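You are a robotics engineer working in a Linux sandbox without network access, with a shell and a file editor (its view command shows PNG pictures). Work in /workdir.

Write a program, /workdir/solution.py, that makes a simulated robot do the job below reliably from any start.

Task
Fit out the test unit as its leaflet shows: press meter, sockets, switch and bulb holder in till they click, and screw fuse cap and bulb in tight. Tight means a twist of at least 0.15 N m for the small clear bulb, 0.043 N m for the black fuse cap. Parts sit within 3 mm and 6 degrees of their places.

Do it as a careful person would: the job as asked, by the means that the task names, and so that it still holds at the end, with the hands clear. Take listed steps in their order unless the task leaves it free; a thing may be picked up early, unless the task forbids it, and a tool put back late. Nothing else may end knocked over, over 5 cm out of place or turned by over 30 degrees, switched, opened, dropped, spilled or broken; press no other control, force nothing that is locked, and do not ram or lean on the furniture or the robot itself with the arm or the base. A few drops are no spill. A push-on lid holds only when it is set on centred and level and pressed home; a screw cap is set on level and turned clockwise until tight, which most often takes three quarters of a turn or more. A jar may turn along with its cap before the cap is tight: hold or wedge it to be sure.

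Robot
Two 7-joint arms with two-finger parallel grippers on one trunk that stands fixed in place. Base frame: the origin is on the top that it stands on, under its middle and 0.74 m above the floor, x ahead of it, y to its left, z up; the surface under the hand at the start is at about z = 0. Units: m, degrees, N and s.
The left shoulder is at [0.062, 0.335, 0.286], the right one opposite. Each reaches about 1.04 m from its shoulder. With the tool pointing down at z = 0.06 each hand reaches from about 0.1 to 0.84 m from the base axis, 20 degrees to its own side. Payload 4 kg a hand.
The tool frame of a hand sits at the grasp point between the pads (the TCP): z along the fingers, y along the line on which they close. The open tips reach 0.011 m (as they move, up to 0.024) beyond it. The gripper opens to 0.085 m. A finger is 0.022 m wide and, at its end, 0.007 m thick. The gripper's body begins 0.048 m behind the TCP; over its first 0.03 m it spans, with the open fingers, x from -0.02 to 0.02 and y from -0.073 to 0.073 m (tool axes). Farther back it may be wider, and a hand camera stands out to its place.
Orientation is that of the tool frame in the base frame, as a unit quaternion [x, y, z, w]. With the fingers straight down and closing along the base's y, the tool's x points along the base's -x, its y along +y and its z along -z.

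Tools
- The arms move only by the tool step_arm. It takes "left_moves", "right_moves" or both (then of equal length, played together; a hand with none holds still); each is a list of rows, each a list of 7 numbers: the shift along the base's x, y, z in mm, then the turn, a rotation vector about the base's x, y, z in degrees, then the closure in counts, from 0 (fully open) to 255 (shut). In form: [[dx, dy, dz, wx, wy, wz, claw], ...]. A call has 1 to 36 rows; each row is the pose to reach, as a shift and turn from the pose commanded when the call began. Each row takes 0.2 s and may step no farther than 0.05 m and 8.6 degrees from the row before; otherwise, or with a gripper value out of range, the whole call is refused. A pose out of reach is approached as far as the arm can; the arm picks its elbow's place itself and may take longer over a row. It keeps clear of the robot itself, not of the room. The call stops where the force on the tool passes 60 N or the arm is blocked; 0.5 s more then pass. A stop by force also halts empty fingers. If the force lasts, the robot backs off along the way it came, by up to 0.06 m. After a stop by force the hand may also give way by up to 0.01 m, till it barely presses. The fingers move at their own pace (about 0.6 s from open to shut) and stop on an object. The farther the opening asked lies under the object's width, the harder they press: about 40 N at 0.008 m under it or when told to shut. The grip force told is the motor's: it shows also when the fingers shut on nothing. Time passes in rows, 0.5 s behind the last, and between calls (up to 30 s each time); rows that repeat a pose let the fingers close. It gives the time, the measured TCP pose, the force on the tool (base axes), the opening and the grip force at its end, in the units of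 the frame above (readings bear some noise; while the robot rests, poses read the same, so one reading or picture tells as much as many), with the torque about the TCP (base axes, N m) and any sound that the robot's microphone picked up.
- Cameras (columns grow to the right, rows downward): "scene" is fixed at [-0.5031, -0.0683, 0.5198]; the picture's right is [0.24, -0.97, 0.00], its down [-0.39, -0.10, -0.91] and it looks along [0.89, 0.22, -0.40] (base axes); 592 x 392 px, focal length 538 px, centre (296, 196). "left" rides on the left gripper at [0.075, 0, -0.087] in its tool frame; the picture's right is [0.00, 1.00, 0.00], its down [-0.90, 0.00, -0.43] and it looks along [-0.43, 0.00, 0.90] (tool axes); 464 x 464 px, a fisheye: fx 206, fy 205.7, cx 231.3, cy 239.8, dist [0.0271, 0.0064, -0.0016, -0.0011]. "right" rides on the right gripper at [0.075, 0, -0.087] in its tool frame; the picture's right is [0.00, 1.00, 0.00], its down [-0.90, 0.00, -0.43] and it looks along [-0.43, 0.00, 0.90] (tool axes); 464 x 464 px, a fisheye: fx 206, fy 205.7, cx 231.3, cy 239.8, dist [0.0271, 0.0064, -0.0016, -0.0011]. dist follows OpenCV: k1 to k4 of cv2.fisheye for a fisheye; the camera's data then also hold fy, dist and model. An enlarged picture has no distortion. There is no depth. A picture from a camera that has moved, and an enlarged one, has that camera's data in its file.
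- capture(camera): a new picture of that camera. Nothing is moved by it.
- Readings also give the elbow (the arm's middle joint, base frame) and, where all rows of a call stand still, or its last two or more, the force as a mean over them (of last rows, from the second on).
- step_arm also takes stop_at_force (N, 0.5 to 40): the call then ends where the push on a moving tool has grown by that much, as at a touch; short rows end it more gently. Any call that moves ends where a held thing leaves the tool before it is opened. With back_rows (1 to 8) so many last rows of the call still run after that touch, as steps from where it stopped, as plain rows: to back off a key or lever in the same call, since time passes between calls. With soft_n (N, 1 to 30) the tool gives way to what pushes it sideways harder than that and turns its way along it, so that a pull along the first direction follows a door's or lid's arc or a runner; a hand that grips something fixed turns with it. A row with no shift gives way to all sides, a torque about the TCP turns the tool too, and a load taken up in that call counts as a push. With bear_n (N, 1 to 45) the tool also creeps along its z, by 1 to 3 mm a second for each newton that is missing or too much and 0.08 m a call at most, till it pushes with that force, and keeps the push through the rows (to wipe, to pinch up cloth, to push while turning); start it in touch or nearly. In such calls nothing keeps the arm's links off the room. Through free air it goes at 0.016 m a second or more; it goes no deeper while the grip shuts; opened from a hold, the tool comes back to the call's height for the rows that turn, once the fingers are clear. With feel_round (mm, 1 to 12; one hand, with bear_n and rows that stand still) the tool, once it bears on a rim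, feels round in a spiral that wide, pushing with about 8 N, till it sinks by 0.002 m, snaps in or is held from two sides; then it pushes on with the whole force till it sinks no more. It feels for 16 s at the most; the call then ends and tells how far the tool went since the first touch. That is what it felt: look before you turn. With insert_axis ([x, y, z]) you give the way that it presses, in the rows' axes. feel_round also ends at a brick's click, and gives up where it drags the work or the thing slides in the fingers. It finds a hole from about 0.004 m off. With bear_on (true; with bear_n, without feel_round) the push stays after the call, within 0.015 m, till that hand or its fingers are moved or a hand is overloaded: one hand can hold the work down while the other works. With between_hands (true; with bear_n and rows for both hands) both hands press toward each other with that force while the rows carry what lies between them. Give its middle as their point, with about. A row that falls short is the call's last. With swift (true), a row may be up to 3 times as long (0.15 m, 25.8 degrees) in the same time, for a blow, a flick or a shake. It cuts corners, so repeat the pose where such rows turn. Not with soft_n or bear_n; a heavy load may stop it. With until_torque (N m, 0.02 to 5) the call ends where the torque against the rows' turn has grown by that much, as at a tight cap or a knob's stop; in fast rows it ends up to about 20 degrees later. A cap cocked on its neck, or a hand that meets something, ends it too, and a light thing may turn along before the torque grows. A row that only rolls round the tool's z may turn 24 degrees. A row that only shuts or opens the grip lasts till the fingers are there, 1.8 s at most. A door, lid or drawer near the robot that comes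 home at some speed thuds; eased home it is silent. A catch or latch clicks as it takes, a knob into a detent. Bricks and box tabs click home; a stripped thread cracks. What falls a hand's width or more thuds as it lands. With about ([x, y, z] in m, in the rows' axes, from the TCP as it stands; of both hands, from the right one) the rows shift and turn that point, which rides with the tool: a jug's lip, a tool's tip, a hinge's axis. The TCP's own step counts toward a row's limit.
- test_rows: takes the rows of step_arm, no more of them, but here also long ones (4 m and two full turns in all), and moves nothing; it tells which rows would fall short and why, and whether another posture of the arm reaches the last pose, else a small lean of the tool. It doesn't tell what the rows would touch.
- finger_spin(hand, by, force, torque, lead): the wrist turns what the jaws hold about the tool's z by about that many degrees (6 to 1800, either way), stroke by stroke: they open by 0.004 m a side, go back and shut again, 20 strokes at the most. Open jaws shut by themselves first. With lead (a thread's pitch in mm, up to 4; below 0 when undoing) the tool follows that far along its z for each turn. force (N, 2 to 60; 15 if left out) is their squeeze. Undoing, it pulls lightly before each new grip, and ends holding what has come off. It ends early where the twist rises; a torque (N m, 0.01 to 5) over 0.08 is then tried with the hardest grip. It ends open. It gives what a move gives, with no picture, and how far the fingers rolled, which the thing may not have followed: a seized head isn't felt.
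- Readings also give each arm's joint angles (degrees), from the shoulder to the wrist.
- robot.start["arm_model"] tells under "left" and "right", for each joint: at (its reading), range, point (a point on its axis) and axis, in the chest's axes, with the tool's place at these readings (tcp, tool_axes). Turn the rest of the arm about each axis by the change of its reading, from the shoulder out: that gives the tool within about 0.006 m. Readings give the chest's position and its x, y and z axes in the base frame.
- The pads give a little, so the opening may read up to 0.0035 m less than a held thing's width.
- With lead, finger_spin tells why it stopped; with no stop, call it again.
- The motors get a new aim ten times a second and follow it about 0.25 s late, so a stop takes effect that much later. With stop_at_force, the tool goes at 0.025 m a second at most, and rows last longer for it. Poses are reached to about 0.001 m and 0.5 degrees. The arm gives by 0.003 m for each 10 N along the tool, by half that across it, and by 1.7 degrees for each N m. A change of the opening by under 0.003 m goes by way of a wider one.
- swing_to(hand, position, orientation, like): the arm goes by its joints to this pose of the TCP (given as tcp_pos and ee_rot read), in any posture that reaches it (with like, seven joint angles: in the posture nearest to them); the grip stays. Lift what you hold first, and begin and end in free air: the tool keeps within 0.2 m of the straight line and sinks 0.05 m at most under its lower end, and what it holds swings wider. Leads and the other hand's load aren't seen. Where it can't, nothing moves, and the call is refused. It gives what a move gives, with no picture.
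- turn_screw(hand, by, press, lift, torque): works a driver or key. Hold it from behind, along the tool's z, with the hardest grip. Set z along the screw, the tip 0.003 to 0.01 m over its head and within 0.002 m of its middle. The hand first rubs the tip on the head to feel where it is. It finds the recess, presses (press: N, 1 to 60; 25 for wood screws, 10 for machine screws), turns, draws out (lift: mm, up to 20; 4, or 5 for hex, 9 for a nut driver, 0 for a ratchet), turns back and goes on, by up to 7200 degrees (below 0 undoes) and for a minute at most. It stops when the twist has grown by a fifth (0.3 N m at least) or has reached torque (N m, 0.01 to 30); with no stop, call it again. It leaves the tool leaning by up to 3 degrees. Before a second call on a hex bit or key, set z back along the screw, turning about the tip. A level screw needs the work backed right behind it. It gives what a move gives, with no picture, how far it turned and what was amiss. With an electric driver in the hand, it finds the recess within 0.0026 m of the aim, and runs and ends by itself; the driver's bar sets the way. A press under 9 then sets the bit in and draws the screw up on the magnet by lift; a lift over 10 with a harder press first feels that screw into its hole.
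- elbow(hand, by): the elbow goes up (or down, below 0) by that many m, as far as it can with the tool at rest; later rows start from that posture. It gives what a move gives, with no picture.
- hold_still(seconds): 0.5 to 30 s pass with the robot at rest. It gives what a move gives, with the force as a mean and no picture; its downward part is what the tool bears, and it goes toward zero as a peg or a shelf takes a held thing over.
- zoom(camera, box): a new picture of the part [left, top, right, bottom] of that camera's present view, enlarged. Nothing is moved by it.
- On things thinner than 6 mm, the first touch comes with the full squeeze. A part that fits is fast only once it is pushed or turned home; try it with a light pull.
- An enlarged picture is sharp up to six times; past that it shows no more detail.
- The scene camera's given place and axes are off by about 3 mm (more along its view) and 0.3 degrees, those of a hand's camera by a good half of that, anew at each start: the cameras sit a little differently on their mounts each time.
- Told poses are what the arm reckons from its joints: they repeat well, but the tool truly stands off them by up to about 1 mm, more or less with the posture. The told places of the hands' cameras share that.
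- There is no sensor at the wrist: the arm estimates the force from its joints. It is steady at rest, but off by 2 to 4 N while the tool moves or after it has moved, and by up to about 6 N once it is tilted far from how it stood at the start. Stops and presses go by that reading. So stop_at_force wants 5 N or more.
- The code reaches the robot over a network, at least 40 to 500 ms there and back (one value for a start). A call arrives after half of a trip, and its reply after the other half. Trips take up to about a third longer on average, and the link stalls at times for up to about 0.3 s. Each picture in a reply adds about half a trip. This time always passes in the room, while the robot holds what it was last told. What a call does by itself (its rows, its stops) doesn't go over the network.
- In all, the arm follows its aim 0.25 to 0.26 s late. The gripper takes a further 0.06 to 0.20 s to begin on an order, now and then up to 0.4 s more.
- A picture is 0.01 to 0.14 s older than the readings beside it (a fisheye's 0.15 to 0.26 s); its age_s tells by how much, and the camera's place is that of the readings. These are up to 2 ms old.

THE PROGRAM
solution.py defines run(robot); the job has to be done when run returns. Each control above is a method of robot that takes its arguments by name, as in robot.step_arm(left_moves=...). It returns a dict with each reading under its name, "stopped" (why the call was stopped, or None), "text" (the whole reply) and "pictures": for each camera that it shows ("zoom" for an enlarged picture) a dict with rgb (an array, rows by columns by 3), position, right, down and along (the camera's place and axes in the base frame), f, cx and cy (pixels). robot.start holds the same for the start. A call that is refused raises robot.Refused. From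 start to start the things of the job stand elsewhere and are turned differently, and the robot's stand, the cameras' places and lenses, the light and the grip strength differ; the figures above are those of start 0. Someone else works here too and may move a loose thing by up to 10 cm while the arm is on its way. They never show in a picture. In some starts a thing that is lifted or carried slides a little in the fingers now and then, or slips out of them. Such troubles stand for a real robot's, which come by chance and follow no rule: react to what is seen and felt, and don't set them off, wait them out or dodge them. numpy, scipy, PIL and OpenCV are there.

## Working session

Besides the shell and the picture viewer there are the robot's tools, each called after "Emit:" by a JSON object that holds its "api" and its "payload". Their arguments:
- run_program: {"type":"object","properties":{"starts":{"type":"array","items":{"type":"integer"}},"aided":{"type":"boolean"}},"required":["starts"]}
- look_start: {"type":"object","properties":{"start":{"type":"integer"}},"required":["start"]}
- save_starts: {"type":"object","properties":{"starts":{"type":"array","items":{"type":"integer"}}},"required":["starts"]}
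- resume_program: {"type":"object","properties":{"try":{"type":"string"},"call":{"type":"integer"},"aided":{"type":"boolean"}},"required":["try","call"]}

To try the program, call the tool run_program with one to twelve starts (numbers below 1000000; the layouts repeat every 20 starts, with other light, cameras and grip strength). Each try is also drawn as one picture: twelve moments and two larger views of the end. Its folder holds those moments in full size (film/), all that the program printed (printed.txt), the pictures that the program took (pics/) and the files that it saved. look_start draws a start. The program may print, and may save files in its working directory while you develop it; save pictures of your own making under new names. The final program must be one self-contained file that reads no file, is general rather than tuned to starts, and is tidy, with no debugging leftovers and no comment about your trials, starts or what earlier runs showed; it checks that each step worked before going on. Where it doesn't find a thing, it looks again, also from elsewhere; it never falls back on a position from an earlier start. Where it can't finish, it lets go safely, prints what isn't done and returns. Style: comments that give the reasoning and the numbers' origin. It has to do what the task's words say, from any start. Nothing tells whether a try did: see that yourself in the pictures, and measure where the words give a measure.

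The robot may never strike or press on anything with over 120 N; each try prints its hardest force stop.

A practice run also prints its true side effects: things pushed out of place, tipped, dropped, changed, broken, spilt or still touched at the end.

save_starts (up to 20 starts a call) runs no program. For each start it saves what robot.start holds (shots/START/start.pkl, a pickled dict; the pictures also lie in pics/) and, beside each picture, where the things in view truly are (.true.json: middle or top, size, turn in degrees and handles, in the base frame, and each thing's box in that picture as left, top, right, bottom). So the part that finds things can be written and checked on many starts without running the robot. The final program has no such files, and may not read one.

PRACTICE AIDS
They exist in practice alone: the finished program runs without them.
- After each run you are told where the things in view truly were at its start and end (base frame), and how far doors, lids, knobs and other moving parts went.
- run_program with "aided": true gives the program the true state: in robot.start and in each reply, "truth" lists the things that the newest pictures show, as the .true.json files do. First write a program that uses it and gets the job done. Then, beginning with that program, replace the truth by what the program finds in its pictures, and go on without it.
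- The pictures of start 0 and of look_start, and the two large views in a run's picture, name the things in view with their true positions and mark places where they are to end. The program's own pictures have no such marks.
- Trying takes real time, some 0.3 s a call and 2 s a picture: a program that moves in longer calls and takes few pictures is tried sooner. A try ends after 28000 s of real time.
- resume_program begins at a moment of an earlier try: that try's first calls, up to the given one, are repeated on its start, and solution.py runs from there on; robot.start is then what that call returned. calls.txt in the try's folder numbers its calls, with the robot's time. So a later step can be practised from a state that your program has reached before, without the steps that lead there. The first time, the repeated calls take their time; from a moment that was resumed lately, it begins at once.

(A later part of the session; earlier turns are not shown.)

```bash
cd /workdir && cat src/30_vision.py src/35_search.py
```

```text
# ----------------------------------------------------------------------------------------- vision

def log_colour(rgb):
    """Brightness and two hues on a log scale. Hue counts threefold, as shadows leave it alone."""
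    red, green, blue = np.moveaxis(np.log(np.asarray(rgb, np.float32) + 12), -1, 0)
    return np.stack([(red + green + blue) / 3, 3 * (blue - red), 3 * (green - red)], -1)


def sample(image, pixels):
    pixels = pixels.astype(np.float32)
    return cv2.remap(image, pixels[..., 0], pixels[..., 1], cv2.INTER_LINEAR,
                     borderMode=cv2.BORDER_REPLICATE)


class View:
    """A picture and the pose of its camera (x right, y down, z along the view)."""

    def __init__(self, picture, camera):
        self.rgb = np.asarray(picture["rgb"], np.float32)
        self.camera, self.eye = camera, camera[:3, 3]
        self.focal = np.array([picture["f"], picture.get("fy", picture["f"])])
        self.centre = np.array([picture["cx"], picture["cy"]]) - 0.5
        self.size = np.array(self.rgb.shape[1::-1])
        self.fisheye = picture.get("model") == "fisheye"
        if self.fisheye:
            self.angles = np.linspace(0, 1.6, 400)
            self.radii = self.angles * np.polyval([*picture["dist"][::-1], 1], self.angles ** 2)

    def project(self, points):
        local = (points - self.eye) @ self.camera[:3, :3]
        if self.fisheye:
            angle = np.arctan2(norm(local[..., :2], axis=-1), local[..., 2])
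            radius = np.interp(angle, self.angles, self.radii)
            flat = unit_length(local[..., :2]) * radius[..., None]
        else:
            flat = local[..., :2] / np.maximum(local[..., 2:], 1e-3)
        return self.centre + self.focal * flat

    def rays(self, pixels):
        flat = (pixels - self.centre) / self.focal
        radius = norm(flat, axis=-1, keepdims=True)
        angle = np.interp(radius, self.radii, self.angles) if self.fisheye else np.arctan(radius)
        local = np.concatenate([unit_length(flat) * np.sin(angle), np.cos(angle)], -1)
        return local @ self.camera[:3, :3].T

    def shows(self, pixels):
        """Whether pixels lie in the picture. A fisheye's rim can't be enlarged and is left out."""
        if self.fisheye:
            return norm(pixels - self.centre, axis=-1) < 0.46 * self.size[0]
        return np.all((pixels > 3) & (pixels < self.size - 4), -1)

    def shows_point(self, points):
        return self.shows(self.project(points))


def entries(things, eye, rays):
    """For each solid of the things (rows), how far each ray (columns) goes till it enters."""
    rows = []
    for thing in things:
        local_eye, local_rays = apply(inv(thing.pose), eye), rays @ thing.pose[:3, :3]
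        rows += [solid.entry(local_eye, local_rays) for solid in thing.solids]
    return np.array(rows)


def visible_outline(thing, others, eye):
    """Points of a thing's outlines that can be seen from eye against another colour.

    Gives the points, the way outward at each and the step in log colour to expect that way.
    """
    spacing = thing.radius / 40
    pieces = [solid.outline(apply(inv(thing.pose), eye), spacing) for solid in thing.solids]
    owner = np.repeat(np.arange(len(pieces)), [len(points) for points, _ in pieces])
    points = apply(thing.pose, np.vstack([points for points, _ in pieces]))
    outward = np.vstack([way for _, way in pieces]) @ thing.pose[:3, :3].T
    solids = [solid for each in [thing, *others] for solid in each.solids]
    # A ray that passes just outside an outline meets what hides it, or else its background.
    reach = entries([thing, *others], eye, unit_length(points + 0.2 * outward - eye))
    reach[owner, np.arange(len(points))] = np.inf
    slack = 0.7 + np.array([solid.sunk for solid in thing.solids])[owner]
    opaque = [solid.colour != GLASS for solid in solids]
    seen = reach[opaque].min(0) > norm(points - eye, axis=1) - slack
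    colours = log_colour([solid.colour for solid in solids] + [TABLE])
    step = colours[np.where(np.isfinite(reach.min(0)), reach.argmin(0), -1)] - colours[owner]
    keep = seen & (norm(step, axis=1) > 0.2)
    return points[keep], outward[keep], unit_length(step[keep])


def find_edges(view, pixels, normals, steps, span):
    """How many pixels along each normal the expected colour step lies, and whether it was found."""
    offsets = np.arange(-round(span) - 4, round(span) + 4.1, 0.5)
    line = pixels[:, None] + normals[:, None] * offsets[:, None]
    aside = (normals[:, ::-1] * [-1, 1])[:, None]
    profile = np.mean([sample(view.rgb, line + k * aside) for k in range(-2, 3)], 0)
    slope = 2 * gaussian_filter1d(log_colour(profile), 2, axis=1, order=1)
    strength = np.einsum("nsk,nk->ns", slope, steps)
    peak = (strength >= np.roll(strength, 1, 1)) & (strength > np.roll(strength, -1, 1))
    peak &= (strength > 0.02) & (strength > 0.4 * norm(slope, axis=2)) & (abs(offsets) <= span + 1)
    merit = peak * np.sqrt(abs(strength)) * np.exp(-0.5 * (offsets / span) ** 2)
    found = offsets[merit.argmax(1)]
    # A lens blurs light, not log colour, so the edge's exact place is taken from linear values.
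    rise = norm(gaussian_filter1d((profile / 255) ** 2.2, 1.5, axis=1, order=1), axis=2)
    for _ in range(3):
        weight = rise ** 2 * np.exp(-0.5 * ((offsets - found[:, None]) / 1.5) ** 2) + 1e-20
        found = weight @ offsets / weight.sum(1)
    return found, peak.any(1)


# found: how many points of the outline lie on an edge. share: their share of the visible outline.
Match = namedtuple("Match", "where found share")


def fit(thing, view, others, freedom, spans=(3, 1.5, 0.8, 0.5), expected=None):
    """The pose at which a thing's outlines lie on the edges in a picture.

    freedom: how far the pose may be off the expected one (by default thing.pose): along and about
        the base's axes, or a 6 x 6 matrix whose columns are such steps. The turns are about the
        middle of the thing's first solid.
    spans: how far from the outline edges are sought, round by round.
    """
    expected = thing.pose if expected is None else expected
    pivot = np.eye(6)
    pivot[:3, 3:] = np.radians(np.cross(np.eye(3), expected[:3, :3] @ thing.solids[0].centre))
    freedom = pivot @ (np.diag(freedom) if np.ndim(freedom) == 1 else freedom)
    where = thing.pose
    for span in spans:
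        points, outward, steps = visible_outline(thing.at(where), others, view.eye)
        shown = view.shows_point(points)
        points, outward, steps = points[shown], outward[shown], steps[shown]
        if len(points) < 20:
            return Match(where, 0, 0.0)
        pixels = view.project(points)
        along = view.project(points + 0.1 * np.cross(outward, unit_length(points - view.eye)))
        normals = unit_length((along - pixels)[:, ::-1] * [-1, 1])
        per_mm = np.sum((view.project(points + 0.1 * outward) - pixels) * normals, 1) / 0.1
        normals, per_mm = normals * np.sign(per_mm)[:, None], abs(per_mm)
        pixel_span = max(span * np.median(per_mm), 2.5)
        gaps, found = find_edges(view, pixels, normals, steps, pixel_span)
        lever = np.radians(np.cross(points - where[:3, 3], outward))
        slopes, left = (np.c_[outward, lever] * per_mm[:, None])[found], gaps[found]
        # Least squares with Cauchy weights. Neighbouring edge points err together, so each counts
        # as if it were uncertain by 3 pixels against the freedom.
        design, wanted = slopes @ freedom, left + slopes @ step_between(expected, where)
        for width in (1, 0.5, 0.3, 0.3):
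            weighted = design.T / (1 + (left / (width * pixel_span)) ** 2) / 3 ** 2
            amounts = np.linalg.solve(weighted @ design + np.eye(6), weighted @ wanted)
            left = wanted - design @ amounts
        where = moved(expected, freedom @ amounts)
    close = np.sum(abs(left) < 0.8 * pixel_span)
    return Match(where, close, close / len(points))


# ------------------------------------------------------------------------------------ recognition

# Shadows and shading change brightness, so it counts for less when areas are compared.
AREA_WEIGHTS = np.float32([0.7, 1, 1])


def render(things, eye, rays):
    """For a grid of rays: the colour that they meet, how far off, and whether on a plain thing."""
    reach = entries(things, eye, rays.reshape(-1, 3)).reshape(-1, *rays.shape[:2])
    colours = log_colour([solid.colour for thing in things for solid in thing.solids])
    # The unit's green label is full of letters.
    plain = np.array([thing.plain and solid.colour != GREEN
                      for thing in things for solid in thing.solids])
    nearest, depth = reach.argmin(0), reach.min(0)
    # The light comes from above: upright faces are about half as bright as level ones.
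    slopes = np.gradient(rays * np.minimum(depth, 1e4)[..., None], axis=(0, 1))
    shade = (1 - abs(unit_length(np.cross(*slopes))[..., 2:])) * [0.65, 0, 0]
    return (colours[nearest] - shade) * AREA_WEIGHTS, depth, plain[nearest] & np.isfinite(depth)


def squared(colours):
    return np.sum(colours ** 2, -1)


def resting(shift, turn):
    """The freedom for fitting a thing that rests on a level face."""
    return [shift, shift, 1.0, 0.3, 0.3, turn]


class Patch:
    """A picture laid out on a level square, beside what the known things would show there."""

    def __init__(self, view, known, centre, reach, cell):
        self.view, self.eye, self.known = view, view.eye, known
        self.centre, self.cell = np.array(centre, float), cell
        self.half = int(reach / cell)
        marks = cell * np.arange(-self.half, self.half + 1)
        self.points = self.centre + np.stack(np.meshgrid(marks, marks, [0.0]), -1)[:, :, 0]
        self.rays = unit_length(self.points - self.eye)
        pixels = view.project(self.points)
        blur = 0.4 * np.median(norm(np.diff(pixels, axis=0), axis=-1))
        self.seen = log_colour(sample(cv2.GaussianBlur(view.rgb, (0, 0), blur), pixels))
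        self.seen *= AREA_WEIGHTS
        self.expected, self.depth, plain = render(known, self.eye, self.rays)
        # Things measured from elsewhere may show 3 mm off, so their borders tell nothing.
        border, brightness = 2 * int(3 / cell + 0.5) + 1, self.expected[..., 0]
        even = maximum_filter(brightness, border) - minimum_filter(brightness, border) < 0.1
        self.valid = even & plain & view.shows(pixels)
        self.ground = self.eye + self.rays * np.minimum(self.depth, 1e4)[..., None]
        self.heights = self.ground[..., 2]
        # The table is the only large blue thing, and serves as the picture's colour reference.
        off_table = self.seen - log_colour(TABLE) * AREA_WEIGHTS
        blue = self.valid & (self.heights < 1) & (squared(off_table[..., 1:]) < 0.7 ** 2)
        cast = np.median(off_table[blue], 0) if blue.sum() > 50 else np.zeros(3, np.float32)
        self.seen -= cast
        self.bare = blue & (squared((off_table - cast)[..., 1:]) < 0.55 ** 2)
        self.surprise = squared(self.seen - self.expected)

    def explained(self, thing):
        """The share of the surprise in and around its outline that a thing does away with, and the
        share of the thing that is in sight."""
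        colour, depth, covered = render([thing], self.eye, self.rays)
        shown = self.valid & (depth < self.depth)
        gain = np.sum((self.surprise - squared(self.seen - colour))[shown])
        around = self.valid & maximum_filter(shown, 7)
        return gain / (self.surprise[around].sum() + 1), shown.sum() / max(covered.sum(), 1)

    def slide(self, thing):
        """Shift a twin of a thing on its level till it explains most. Gives that share and it."""
        sight = self.centre - self.eye
        start = self.eye + sight * (thing.middle[2] - self.eye[2]) / sight[2]
        thing = thing.at(shifted(thing.pose, start - thing.middle))
        way = apply(thing.pose, thing.corners) - self.eye
        cast = self.eye + way * ((self.centre[2] - self.eye[2]) / way[:, 2:]) - self.centre
        cells = (cast[:, 1::-1] / self.cell + self.half).astype(int)
        low, high = np.clip([cells.min(0) - 5, cells.max(0) + 7], 0, 2 * self.half + 1)
        colour, _, covered = render([thing], self.eye, self.rays[low[0]:high[0], low[1]:high[1]])
        # The sums of explained(), multiplied out so that they become correlations.
        counts = self.valid & (self.heights < thing.middle[2] + thing.radius)

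        def correlate(image, template):
            return cv2.matchTemplate((image.T * counts.T).T.astype(np.float32),
                                     template.astype(np.float32), cv2.TM_CCORR)

        gain = (correlate(self.surprise - squared(self.seen), covered)
                + correlate(np.dstack([self.seen, counts]),
                            np.dstack([2 * colour, -squared(colour)]) * covered[..., None]))
        share = gain / (correlate(self.surprise, maximum_filter(covered, 7))
                        + 0.2 * covered.sum() + 1)
        best = np.unravel_index(share.argmax(), share.shape)
        return share[best], thing.at(shifted(thing.pose, np.r_[(best - low)[::-1] * self.cell, 0]))

    def likeliest(self, guesses, count=8):
        """The few of the guesses that explain most, each slid to where it does so."""
        slid = sorted(map(self.slide, guesses), key=lambda each: -each[0])
        return [thing for share, thing in slid[:count] if share > slid[0][0] - 0.15]

    def strange_spots(self, within):
        """The middle and radius of each area where table, stand or panel don't look as expected."""
        tops = log_colour([TABLE, WOOD, BEIGE]) * AREA_WEIGHTS
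        level = squared(self.expected[..., None, :] - tops).min(-1) < 0.05 ** 2
        strange = (within & level & minimum_filter(self.valid, 3) & ~self.bare
                   & (self.surprise > 0.6 ** 2))
        count, labels = cv2.connectedComponents(maximum_filter(strange, 5).astype(np.uint8))
        for label in range(1, count):
            area = strange & (labels == label)
            if area.sum() * self.cell ** 2 > 80:  # a third of the fuse cap, the smallest part
                # A part's middle is about 15 mm above what it is seen against.
                rays = self.rays[area]
                points = self.eye + rays * (self.depth[area] + 15 / rays[:, 2])[:, None]
                middle = (points.min(0) + points.max(0)) / 2
                yield middle, norm(points - middle, axis=1).max()


def judged(thing, patches):
    """A twin of the thing, fitted to some pictures of one spot, with its merit of up to 1.

    Areas tell the things apart; edges tell by small details which way up and round they lie.
    """
    merits = []
    for patch in patches:
        match = fit(thing, patch.view, patch.known, resting(4, 8))
        explained, in_sight = patch.explained(thing.at(match.where))
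        merits.append((explained + match.share) / 2 * min(1, 0.5 + in_sight))
        thing = thing.at(match.where if merits[-1] == max(merits) else thing.pose)
    thing.merit = np.mean(sorted(merits)[-2:])  # from some side it may be half hidden
    return thing


def leaning(guesses, patches):
    """The guesses that best fit pictures from several sides, when shifted and tilted freely."""
    def placed(guess):
        # A picture only tells on which line of sight a thing lies. It is where the lines meet.
        middles = np.array([patch.slide(guess)[1].middle for patch in patches])
        sights = unit_length(middles - [patch.eye for patch in patches])
        across = 1.01 * np.eye(3) - sights[:, :, None] * sights[:, None, :]
        middle = np.linalg.solve(across.sum(0), np.einsum("pij,pj->i", across, middles))
        return guess.at(shifted(guess.pose, middle - guess.middle))

    things = [placed(guess) for guess in patches[0].likeliest(guesses, 80)]
    things.sort(key=lambda thing: -sum(patch.explained(thing)[0] for patch in patches))
    for thing in things[:8]:
        for patch in 3 * patches:
            thing.pose = fit(thing, patch.view, patch.known, [3, 3, 3, 12, 12, 12]).where
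        yield judged(thing, patches)
```

```bash
cd /workdir && cat src/40_arm.py src/50_bench.py
```

```text
# ------------------------------------------------------------------------------------------- arms

def camera_pose(picture):
    axes = np.column_stack([picture["right"], picture["down"], picture["along"]])
    return moved(np.eye(4), np.r_[1000 * np.array(picture["position"]),
                                  Rotation.from_matrix(axes).as_rotvec(degrees=True)])


class Arm:
    """One arm with its gripper and camera.

    held: what it carries, posed in the tool frame.
    aim: the commanded tool pose, from which rows count. The true one scatters round it by 0.4 mm.
    """

    def __init__(self, robot, side):
        self.robot, self.side, self.reading = robot, side, robot.start
        self.closure, self.held, self.aim = 0, None, self.pose
        left = side == "left"
        self.shoulder = np.array([60, 330 if left else -330, 285.8])
        # The signs that turn the joints' readings into the angles used here, alike for both arms.
        self.senses = np.array([-1, 1, 1, 1, 1, 1, 1] if left else [1, 1, -1, 1, -1, 1, -1])
        # Ready, the hand is over the middle of the table and above the leaflet. Parked, the arm
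        # stands upright on its column, where the other one passes under it.
        self.ready = np.array([-35 if left else 50, 19, 0, 79, 0, 82, 0])
        self.parked = np.array([5 if left else 50, -12, 0, 22, 0, 105, 0])
        self.hub = self.frames(self.ready)[-1]
        self.lens = robot.start["pictures"][side]
        self.told_mount = self.mount = inv(self.pose) @ camera_pose(self.lens)

    def read(self, name):
        return np.array(self.reading[f"{self.side}_{name}"], float)

    @property
    def pose(self):
        turn = Rotation.from_quat(self.read("ee_rot")).as_rotvec(degrees=True)
        return moved(np.eye(4), np.r_[1000 * self.read("tcp_pos"), turn])

    @property
    def angles(self):
        return self.read("joint angles") * self.senses

    @property
    def width(self):
        return 1000 * float(self.read("gripper_width"))

    @property
    def hand(self):
        return hand_model(round(self.width))

    def frames(self, angles):
        """The frames at shoulder, elbow, wrist and TCP, each with z along the next link."""
        upper = pose(*self.shoulder, angles[0], angles[1])
        fore = upper @ pose(0, 0, UPPER_ARM, angles[2], angles[3])
        wrist = fore @ pose(0, 0, FOREARM, angles[4], angles[5])
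        return upper, fore, wrist, wrist @ pose(0, 0, WRIST, angles[6] + 180)

    def links(self, angles):
        return [link.at(frame) for link, frame in zip(LINKS, self.frames(angles))]

    def body(self):
        return [self.hand.at(self.pose)] + self.links(self.angles)

    def angles_for(self, where, passing=False):
        """The joint angles for a tool pose with the elbow up; None near a limit or singularity.

        In passing, the arm may come nearer to these than where it is to work.
        """
        slack = 5 * passing
        wrist = where[:3, 3] - WRIST * where[:3, 2] - self.shoulder
        span = norm(wrist)
        if not 258 - slack < span < 726 + slack:  # the elbow bent by 142 and by 18 degrees
            return None
        bend = np.arccos((span ** 2 - UPPER_ARM ** 2 - FOREARM ** 2) / (2 * UPPER_ARM * FOREARM))
        lean = np.arccos(wrist[2] / span) - np.arcsin(FOREARM * np.sin(bend) / span)
        heading, lean, bend = heading_of(wrist), np.degrees(lean), np.degrees(bend)
        rest = pose(yaw=heading, pitch=lean + bend)[:3, :3].T @ where[:3, :3]
        angles = np.array([heading, lean, 0, bend, heading_of(rest[:, 2]), tilt_of(rest),
                           -heading_of(rest[2])])
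        fine = (abs(heading) < 150 + slack and lean > 5 - 4 * slack
                and abs(angles[4]) < 130 + slack and 10 - slack < angles[5] < 110 + slack)
        return angles if fine else None

    def act(self, control, **arguments):
        try:
            self.reading = getattr(self.robot, control)(**arguments)
        except self.robot.Refused as refusal:
            raise Setback(f"{control} was refused: {refusal}") from refusal
        self.aim = self.pose
        return self.reading

    def follow(self, poses, **options):
        """Go through the poses, one a row. Tells whether the arm got to the last of them."""
        for done in range(0, len(poses), 22):  # less than half a turn a call
            start, batch = self.aim, poses[done:done + 22]
            rows = [[*step_between(start, where).tolist(), self.closure] for where in batch]
            reply = self.act("step_arm", **{f"{self.side}_moves": rows}, **options)
            off = step_between(batch[-1], self.pose)
            if "on the row's line" in reply["text"]:
                way = unit_length(np.array(rows[-1][:3]))
                self.aim = shifted(batch[-1], way * (way @ off[:3]))
            if reply["stopped"] or norm(off) > 6:
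                return False
            # A little of each miss is believed, so that a lasting one wears off.
            self.aim = moved(batch[-1], 0.15 * off)
        return True

    def line(self, goal, stride=20.0, **options):
        step = step_between(self.aim, goal)
        rows = int(max(norm(step[:3]) / stride, norm(step[3:]) / 5)) + 1
        return self.follow([moved(self.aim, step * (k + 1) / rows) for k in range(rows)], **options)

    def shift(self, way, stride=10.0, **options):
        return self.line(shifted(self.aim, way), stride, **options)

    def set_opening(self, opening):
        closure = int(round(np.interp(opening, OPENINGS, COUNTS)))
        if closure != self.closure:
            self.closure = closure
            self.follow([self.aim] * 2)

    def swing(self, angles):
        """Go to a posture by the joints. Where no way is found at once, it is taken in parts."""
        for parts in (1, 2, 3):
            try:
                for stage in np.linspace(self.angles, angles, parts + 1)[1:]:
                    goal = self.frames(stage)[-1]
                    self.act("swing_to", hand=self.side, position=(goal[:3, 3] / 1000).tolist(),
                             orientation=Rotation.from_matrix(goal[:3, :3]).as_quat().tolist(),
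                             like=(stage * self.senses).tolist())
            except Setback:
                continue
            if norm(step_between(self.pose, goal)) < 20:
                return
            break
        raise Setback(f"the {self.side} arm didn't get where it was to swing")

    def raise_elbow(self):
        """The elbow drifts aside as the tool turns. This puts it back where it is planned for."""
        planned = self.angles_for(self.pose)
        if planned is not None:
            off = self.frames(planned)[1][:3, 3] - self.frames(self.angles)[1][:3, 3]
            if norm(off) > 70:
                self.act("elbow", hand=self.side, by=float(off[2]) / 1000 + 0.02)

    def view(self, picture):
        return View(picture, camera_pose(picture) @ inv(self.told_mount) @ self.mount)

    def wide_view(self):
        """The geometry of the whole picture that the camera would take now."""
        return View(self.lens, self.pose @ self.mount)

    def capture(self):
        return self.view(self.robot.capture(camera=self.side)["pictures"][self.side])

    def zoom(self, point, radius):
        """An enlarged picture of a ball around a point; six times at most, as more adds nothing."""
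        wide = self.wide_view()
        ball = unit_length(np.array(list(itertools.product((-1, 0, 1), repeat=3))))
        pixels = wide.project(point + radius * ball)
        side = np.clip(np.ptp(pixels, axis=0).max(), wide.size[0] / 6, wide.size[0] / 2)
        corner = np.clip((pixels.min(0) + pixels.max(0) - side) / 2, 0, wide.size - side)
        frame = [int(edge) for edge in (*corner, *(corner + side))]
        return self.view(self.robot.zoom(camera=self.side, box=frame)["pictures"]["zoom"])

    def calibrate(self):
        """Find where the camera truly sits on the hand, from how it sees the open fingers."""
        hand = self.pose
        view = self.zoom(hand[:3, 3], 56)
        # Behind the black fingers lies blue table or something light: pale blue stands for both.
        backdrop = [Thing("backdrop", [block(900, 900, (60, 70), PALE_BLUE)], hand)]
        model = Thing("fingers", fingers(self.width))
        match = max(
            (fit(model.at(hand @ pose(*offset)), view, backdrop, [4, 4, 4, 0, 0, 0],
                 (4, 3, 2, 1, 0.5), expected=hand)
             for offset in itertools.product((-2, 2), repeat=3)), key=lambda each: each.share)
        if match.share < 0.4:
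            raise Setback(f"the {self.side} camera doesn't show its fingers")
        self.mount = inv(match.where) @ hand @ self.mount


def strain(angles):
    """How awkward a posture is: each term reaches 1 some way before its joint's limit."""
    return np.sum(((angles[3:] - [85, 0, 60, 0]) / [60, 100, 55, 100]) ** 4)


# -------------------------------------------------------------------------------------- the bench

FREE = 12.0  # the distance kept from everything at travelling speed
LINK_SLACK = 25.0  # kept in addition by the links, whose place is only roughly known
OVERHEAD = 130.0  # a height of the TCP at which the fingers pass over any loose thing
RECOGNISED = 0.6  # the least merit with which a thing counts as found
CERTAIN = 0.7  # a merit that the wrong thing, or a wrong way of lying, hardly reaches
STILL_THERE = 0.45  # the least share of its outline that shows a thing; chance gives about 0.3


class Bench:
    """What is known of the things on the table, and how the arms look at them and pass them.

    One arm works at a time, while the other is parked.
    """

    def __init__(self, robot):
        self.arms = [Arm(robot, "right"), Arm(robot, "left")]
        self.table = Thing("table", [block(4000, 4000, (-40, 0), TABLE)], np.eye(4))
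        self.bare = np.empty((0, 2))  # the corners of the area that was seen to be table
        self.viewpoints = []
        self.unit, self.stand = Thing("unit", UNIT), Thing("stand", STAND)
        self.leaflet = Thing("leaflet", LEAFLET, plain=False)
        self.wall = Thing("wall", [box((-900, 900), (0, 900), (0, 1200), PAPER)], plain=False)
        self.parts = parts_in_order()

    def loose(self):
        return [self.stand] + [part for part in self.parts if not part.fitted]

    def missing(self):
        return [thing for thing in self.loose() if thing.pose is None]

    def things(self, *but):
        """The things in the room whose places are known."""
        names = [thing.name for thing in but]
        return [thing for thing in (self.unit, self.stand, *self.parts, self.leaflet, TRUNK,
                                    self.wall, self.table)
                if thing.pose is not None and thing.name not in names]

    def scenery(self, *but):
        return self.things(*but) + self.arms[0].body() + self.arms[1].body()

    def past_edge(self, points):
        """How far points lie outside the area that was seen to be table."""
        sides = ConvexHull(self.bare).equations
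        return (points[..., :2] @ sides[:, :2].T + sides[:, 2]).max(-1)

    # .................................................................................... moving

    def clearance(self, arm, where, carried, things, passing=False):
        """The least distance that an arm keeps at a tool pose, up to FREE; -1 if out of reach.

        carried: the hand and what it holds, posed in the tool frame.
        """
        angles = arm.angles_for(where, passing)
        if angles is None:
            return -1.0
        least = FREE
        for thing in carried:
            least = thing.at(where @ thing.pose).gap(things, least)
        if least > 0:
            other = self.arms[arm is self.arms[0]]
            parked = other.links(other.parked)
            least = carried[0].at(where).gap(parked, least)
            tall = parked + [each for each in (self.leaflet, self.wall) if each.pose is not None]
            for link, more in zip(arm.links(angles), ([], [TRUNK], [TRUNK])):
                least = link.gap(tall + more, least + LINK_SLACK) - LINK_SLACK
        return least

    def route(self, arm, start, goal, carried, twist=0.0):
        """Tool poses, a row apart, on the shortest of a few ways that keeps clear; None if none.

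        twist: the wrist's last joint at the start.
        """
        def state(where, near=0.0):
            # The wrist can't turn on past its limit, so yaw is counted from the arm's heading.
            turns = Rotation.from_matrix((where @ DOWNWARD)[:3, :3]).as_euler("ZYX", degrees=True)
            middle = heading_of(where[:3, 3] - arm.shoulder) + near
            return np.r_[where[:3, 3], middle + wrapped(turns[0] - middle), turns[1:]]

        def raised(end, height):
            return np.r_[end[:2], max(end[2], height), end[3:]]

        def over_hub(end, height):
            aside = end[3] - heading_of(end[:3] - arm.shoulder)
            return np.r_[arm.hub[:2, 3], height, arm.ready[0] + aside, 0, 0]

        def rows(way):
            for one, two in zip(way, way[1:]):
                count = np.ceil(max(norm(two[:3] - one[:3]) / 30, abs(two - one)[3:].sum() / 7.5))
                for each in np.linspace(one, two, int(count) + 1)[1:]:
                    yield pose(*each) @ DOWNWARD

        begin, end, things = state(start, -twist), state(goal), self.things(*carried)
        # If it can, the hand stays above wherever a loose thing may have been moved to.
        ways = []
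        for floor in (OVERHEAD, 0):
            ways += sorted(
                ([begin, raised(begin, up), *middle, raised(end, down), end]
                 for height in (OVERHEAD, 180, 220, 270, 330)
                 for middle in ([], [over_hub(begin, height), over_hub(end, height)])
                 for up, down in itertools.product({floor, height}, repeat=2)),
                key=lambda way: norm(np.diff(way, axis=0)[:, :3], axis=1).sum())
        # A hand that is already nearer to something than it should be may at least move away.
        needed = min(FREE - 3, self.clearance(arm, start, carried, things, True) - 0.5)
        for way in {np.array(way).tobytes(): way for way in ways}.values():
            if all(self.clearance(arm, where, carried, things, True) >= min(needed + k, FREE - 3)
                   for k, where in enumerate(rows(way))):
                return list(rows(way))
        return None

    def travel(self, goal):
        arm = self.arm
        carried = [arm.hand, arm.held] if arm.held else [arm.hand]
        poses = self.route(arm, arm.aim, goal, carried, arm.angles[6])
        if poses is None:
            raise Setback("there is no clear way for the hand")
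        if not arm.follow(poses):
            raise Setback(f"the hand was stopped on its way ({arm.reading['stopped']})")
        arm.raise_elbow()

    def withdraw(self):
        self.travel(self.arm.hub)

    def use(self, arm):
        if arm is not self.arm:
            self.withdraw()
            self.arm.swing(self.arm.parked)
            self.arm = arm
            arm.swing(arm.ready)

    def go_and_look(self, targets, slants, distance):
        """Bring a camera to where it sees some points, from the first slant that allows it."""
        centre, options = targets.mean(0), []
        things = [thing for thing in self.things() if norm(thing.middle - centre) > 15]
        for (rank, slant), azimuth in itertools.product(enumerate(slants), range(0, 360, 20)):
            eye = apply(pose(*centre, azimuth, slant), distance * UP)
            reach = entries(things, eye, unit_length(targets - eye)).min(0)
            hidden = np.mean(reach < norm(targets - eye, axis=1) - 2)
            # Things show best against the table, and looking again helps only from elsewhere.
            cluttered = np.mean(eye[2] + reach * unit_length(targets - eye)[:, 2] > 1)
            stale = sum(norm(eye - used) < 150 and norm(centre - seen) < 30
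                        for used, seen in self.viewpoints)
            cost = 20 * hidden + 3 * cluttered + 5 * stale + 4 * rank
            # Turned 60 degrees aside, the camera looks past its own fingers.
            for arm, aside in itertools.product(self.arms, (-60, 60)):
                where = pose(*eye, azimuth + aside) @ DOWNWARD @ pose(*-arm.mount[:3, 3])
                angles = arm.angles_for(where)
                if angles is not None and abs(angles[6]) < 130:
                    way = norm(step_between(arm.pose, where)) / 300 if arm is self.arm else 4
                    options.append((cost + strain(angles) + way, arm, where, eye))
        for _, arm, where, eye in sorted(options, key=lambda option: option[0]):
            if (self.clearance(arm, where, [arm.hand], self.things()) >= FREE
                    and self.route(arm, arm.hub, where, [arm.hand])):
                self.viewpoints.append((eye, centre))
                self.use(arm)
                self.travel(where)
                return True
        return False

    # ................................................................................... looking

    def overview(self, view, level=0.0, cell=2.5):
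        """A wide picture as a patch under the camera. It also shows how far the table goes."""
        patch = Patch(view, self.scenery(), [*view.eye[:2], level], 1.3 * view.eye[2], cell)
        # Only areas 40 mm wide count: the floor and the next bench have small blue things too.
        seen = patch.ground[minimum_filter(patch.bare, int(40 / cell), mode="constant")]
        points = np.vstack([self.bare, seen[:, :2]])
        if len(points) > 100:
            self.bare = points[ConvexHull(points).vertices]
        return patch

    def close_up(self, centre, radius, *unknown):
        """An enlarged picture of a spot as a patch."""
        view, reach = self.arm.zoom(centre, radius + 20), radius + 30
        return Patch(view, self.scenery(*unknown), centre, reach, max(1.0, reach / 55))

    def refine(self, thing, around=None, radius=None, shift=3.0, turn=3.0):
        """Measure a thing anew from where the camera is. Tells whether it is still there."""
        view = self.arm.zoom(thing.middle if around is None else around, radius or thing.radius + 8)
        expected = thing.pose
        if tilt_of(expected) < 3:
            expected = pose(*expected[:3, 3], heading_of(expected[:3, 0]))
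        if abs(thing.resting(expected)[2, 3] - expected[2, 3]) < 3:  # it is on the table
            expected = thing.resting(expected)
        match = fit(thing, view, self.scenery(thing), resting(shift, turn),
                    (1.3 * shift, shift, shift / 2, 0.8, 0.5), expected)
        if match.share > STILL_THERE:
            thing.pose = match.where
        return match.share > STILL_THERE

    def find_unit(self):
        """Find the unit from above, and the leaflet behind it. The wall is behind the leaflet."""
        view = self.arm.capture()
        self.unit.pose = None
        patch = self.overview(view, PANEL, 4.0)
        guesses = [self.unit.at(pose(yaw=yaw)) for yaw in range(0, 360, 5)]
        self.unit.pose = patch.likeliest(guesses)[0].pose
        if not self.refine(self.unit, shift=8):
            self.unit.pose = None
            return False
        behind = self.unit.pose @ pose(y=150)
        patch = Patch(view, self.scenery(), behind[:3, 3], 380, 4.0)
        share, hem = max((patch.slide(Thing("hem", LEAFLET_HEM, behind @ pose(yaw=yaw)))
                          for yaw in range(-20, 21, 2)), key=lambda each: each[0])
        if share < 0.3:
            return False
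        self.leaflet.pose = fit(hem, view, patch.known, [20, 20, 0, 0, 0, 3], (16, 10, 6, 4)).where
        rear = apply(inv(self.unit.pose) @ self.leaflet.pose, self.leaflet.corners)[:, 1].max()
        self.wall.pose = self.unit.pose @ pose(y=rear)
        return True

    def guesses(self, thing, centre, attitudes):
        """The poses in which a thing could rest on what is under a point."""
        ground = [each for each in self.things(thing)
                  if each in (self.table, self.unit, self.stand) or getattr(each, "fitted", False)]
        level = 100 - entries(ground, np.r_[centre[:2], 100], -UP[None]).min()
        for tilt, spin in attitudes:
            for yaw in range(0, 360 if tilt % 180 else thing.repeat, 15):
                where = pose(*centre, yaw, tilt) @ pose(yaw=spin) @ pose(*-thing.centre)
                yield thing.at(thing.resting(where, level))

    def in_holes(self, centre):
        """The parts that could sit near a point in their own holes, in the unit or the stand."""
        holes = [(part, host, hole) for part in self.parts if not part.fitted for host, hole in (
            (self.unit, part.seat), (self.unit, part.perch), (self.stand, part.nest))]
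        placed = [part.at(host.pose @ hole) for part, host, hole in holes
                  if hole is not None and host.pose is not None]
        return [part for part in placed if norm((part.middle - centre)[:2]) < 25]

    def identify(self, patches, hunches=()):
        """Which loose things some pictures of one spot may show, and how they lie; best first."""
        def doubt(thing):
            # Of the many fallen poses one may match a little better by chance.
            return 0.03 * (tilt_of(thing.pose) > 10) + 0.1 * (thing.name in elsewhere) - thing.merit

        def candidates(things, fallen):
            guesses = [guess for thing in things for guess in
                       self.guesses(thing, centre, thing.fallen if fallen else [(0, 0)])]
            return [judged(guess, patches) for guess in patches[0].likeliest(guesses)]

        centre = patches[0].centre
        elsewhere = {thing.name: thing for thing in self.loose()
                     if thing.pose is not None and norm(thing.middle - centre) > 25}
        likely = [thing for thing in self.loose() if thing.name not in elsewhere]
        found = [judged(thing, patches) for thing in [*hunches, *self.in_holes(centre)]]
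        for fallen, things in itertools.product((False, True), (likely, elsewhere.values())):
            if fallen and found[0].merit > 0.8:
                things = [thing for thing in things if thing.name == found[0].name]
            found = sorted(found + candidates(things, fallen), key=doubt)
        if len(patches) > 2 and found[0].merit < CERTAIN:
            # A part may also lean on something, or hang in a hole by a corner.
            for part in (thing for thing in likely if thing.fallen):
                attitudes = itertools.product(range(20, 180, 20), range(0, part.repeat, 30))
                found += leaning(self.guesses(part, centre, attitudes), patches)
        return sorted(found, key=doubt)

    def believe(self, twin):
        """Take over the pose of a thing's twin, unless it is better known to be elsewhere."""
        thing = next(thing for thing in self.loose() if thing.name == twin.name)
        if twin.merit < RECOGNISED or self.past_edge(twin.middle) > 20 or (
                thing.pose is not None and twin.merit < thing.merit and not self.is_gone(thing)):
            return False
        thing.pose, thing.merit = twin.pose, twin.merit
        return True

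    def is_gone(self, thing, view=None):
        """Whether a picture plainly shows that a thing is no longer where it was."""
        if not self.arm.wide_view().shows_point(thing.middle):
            return False
        view = view or self.arm.zoom(thing.middle, thing.radius + 20)
        patch = Patch(view, self.scenery(thing), thing.middle, 2 * thing.radius, 1.5)
        explained, in_sight = patch.explained(thing)
        return (in_sight > 0.5 and explained < 0.1 and
                fit(thing, view, patch.known, resting(3, 3), (4, 3, 1.5, 0.5)).share < STILL_THERE)

    def scan(self):
        """Take a wide picture, forget what it shows to be gone, and identify what is new in it.

        Gives hunches: the best matches where something lies that was not recognised.
        """
        view, tried, hunches = self.arm.capture(), [], []
        for thing in self.loose():
            if thing.pose is not None and self.is_gone(thing, view) and self.is_gone(thing):
                thing.pose = None
        # Each thing that is recognised leaves the rest of the picture easier to tell apart.
        for _ in range(16):
            patch = self.overview(view)
            spots = [(centre, radius)
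                     for centre, radius in patch.strange_spots(self.past_edge(patch.ground) < 10)
                     if radius < 130 and all(norm(centre - other) > 15 for other in tried)]
            if not spots:
                break
            centre, radius = min(spots, key=lambda spot: norm(spot[0] - view.eye))
            # What stands out may be just a piece of a part.
            best = self.identify([self.close_up(centre, max(radius, 35))])[0]
            if not self.believe(best):
                tried.append(centre)
                hunches += [best] * int(best.merit > RECOGNISED / 2)
        return hunches

    def examine(self, hunch, radius):
        """Look from close by at where a thing may be. Gives the best match for what is there.

        A slanted view also shows how a foot is turned under a wider top. A fallen part is looked
        at from several sides, since from one of them it may resemble another way of lying.
        """
        found, patches = [hunch], []
        for _ in range(3):
            self.go_and_look(apply(hunch.pose, hunch.corners), (50, 35, 15), 300)
            patches.insert(0, self.close_up(hunch.middle, radius, hunch))
            found = self.identify(patches, found[:4])
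            enough = len(patches) > 1 or tilt_of(found[0].pose) + tilt_of(hunch.pose) < 10
            if found[0].merit < RECOGNISED / 2 or found[0].merit > CERTAIN and enough:
                break
        return found[0]

    def search(self, hint=None):
        """Look over the table: from here or at a hinted point, then at what is unclear or hidden.

        This yields after each picture, so that the caller can stop when it has what it wants.
        """
        def look_at(points):
            return self.go_and_look(points, (20, 35, 5), 350)

        grid = itertools.product(range(-200, 841, 20), range(-800, 801, 20), [10.0])
        unseen = np.array([point for point in grid if norm(point) < 880])
        for thing in self.things(*self.parts):
            for solid in thing.solids:
                unseen = unseen[solid.distance(apply(inv(thing.pose), unseen)) > 5]
        if hint is not None:
            look_at(hint[None])
        hunches, examined = [], []
        for look in range(20):
            hunches = [hunch for hunch in hunches + self.scan()
                       if all(norm(hunch.middle - point) > 30 for point in examined)]
            view, scenery = self.arm.wide_view(), self.scenery()
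            reach = norm(unseen - view.eye, axis=1)
            in_sight = entries(scenery, view.eye, unit_length(unseen - view.eye)).min(0) > reach
            # Beyond 45 degrees from the vertical a small part is easily overlooked.
            unseen = unseen[~(in_sight & view.shows_point(unseen) & (reach < 1.4 * view.eye[2]))]
            yield
            while True:
                left = unseen[self.past_edge(unseen) < 20]
                if hunches and (look % 2 == 0 or not len(left)):
                    hunch = max(hunches, key=lambda each: each.merit)
                    examined.append(hunch.middle)
                    self.believe(self.examine(hunch, 40))
                    break
                if not len(left):
                    return
                # Parts are laid out around the unit, so hidden places near it count most.
                weights = np.exp(-norm(unseen - self.unit.middle, axis=1) / 150)
                best = left[((norm(left[:, None] - unseen, axis=2) < 110) @ weights).argmax()]
                close = norm(unseen - best, axis=1) < 70
                points, unseen = unseen[close], unseen[~close]
                if look_at(points):
                    break

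    def get_ready(self):
        """Bring both arms into a known posture, calibrate their cameras and find everything."""
        for arm in self.arms:
            # A swing may sink by 50 mm, and the leaflet stands 265 mm high.
            arm.shift(max(0, 350 - arm.pose[2, 3]) * UP, 20)
        right, left = self.arms
        left.calibrate()
        left.swing(left.parked)
        right.swing(right.ready)
        right.calibrate()
        for turn in (0, 20, -15, 35):
            if turn:
                right.swing(right.ready + [turn, 0, 0, 0, 0, 0, 0])
            if self.find_unit():
                break
        else:
            raise Setback("the test unit and its leaflet were not found")
        for _ in self.search():
            if not self.missing():
                return

    def confirm(self, part):
        """Make sure of a part. Tells whether it is about where it was thought to be."""
        before, best = part.middle, self.examine(part, part.radius)
        part.pose = None
        self.believe(best)
        return part.pose is not None and norm(part.middle - before) < 20

    def inspect(self, part, hint):
        """Find a part, make sure of it, and measure what stands near it from the same place."""
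        for _ in itertools.chain([None], self.search(hint)):
            if any(part.pose is not None and self.confirm(part) for _ in range(2)):
                for thing in [self.unit, *self.loose()]:
                    if thing.pose is not None and part.gap([thing], 30) < 30:
                        self.refine(thing)
                self.scan()
                if part.pose is not None:
                    return
        raise Setback("it was not found")
```

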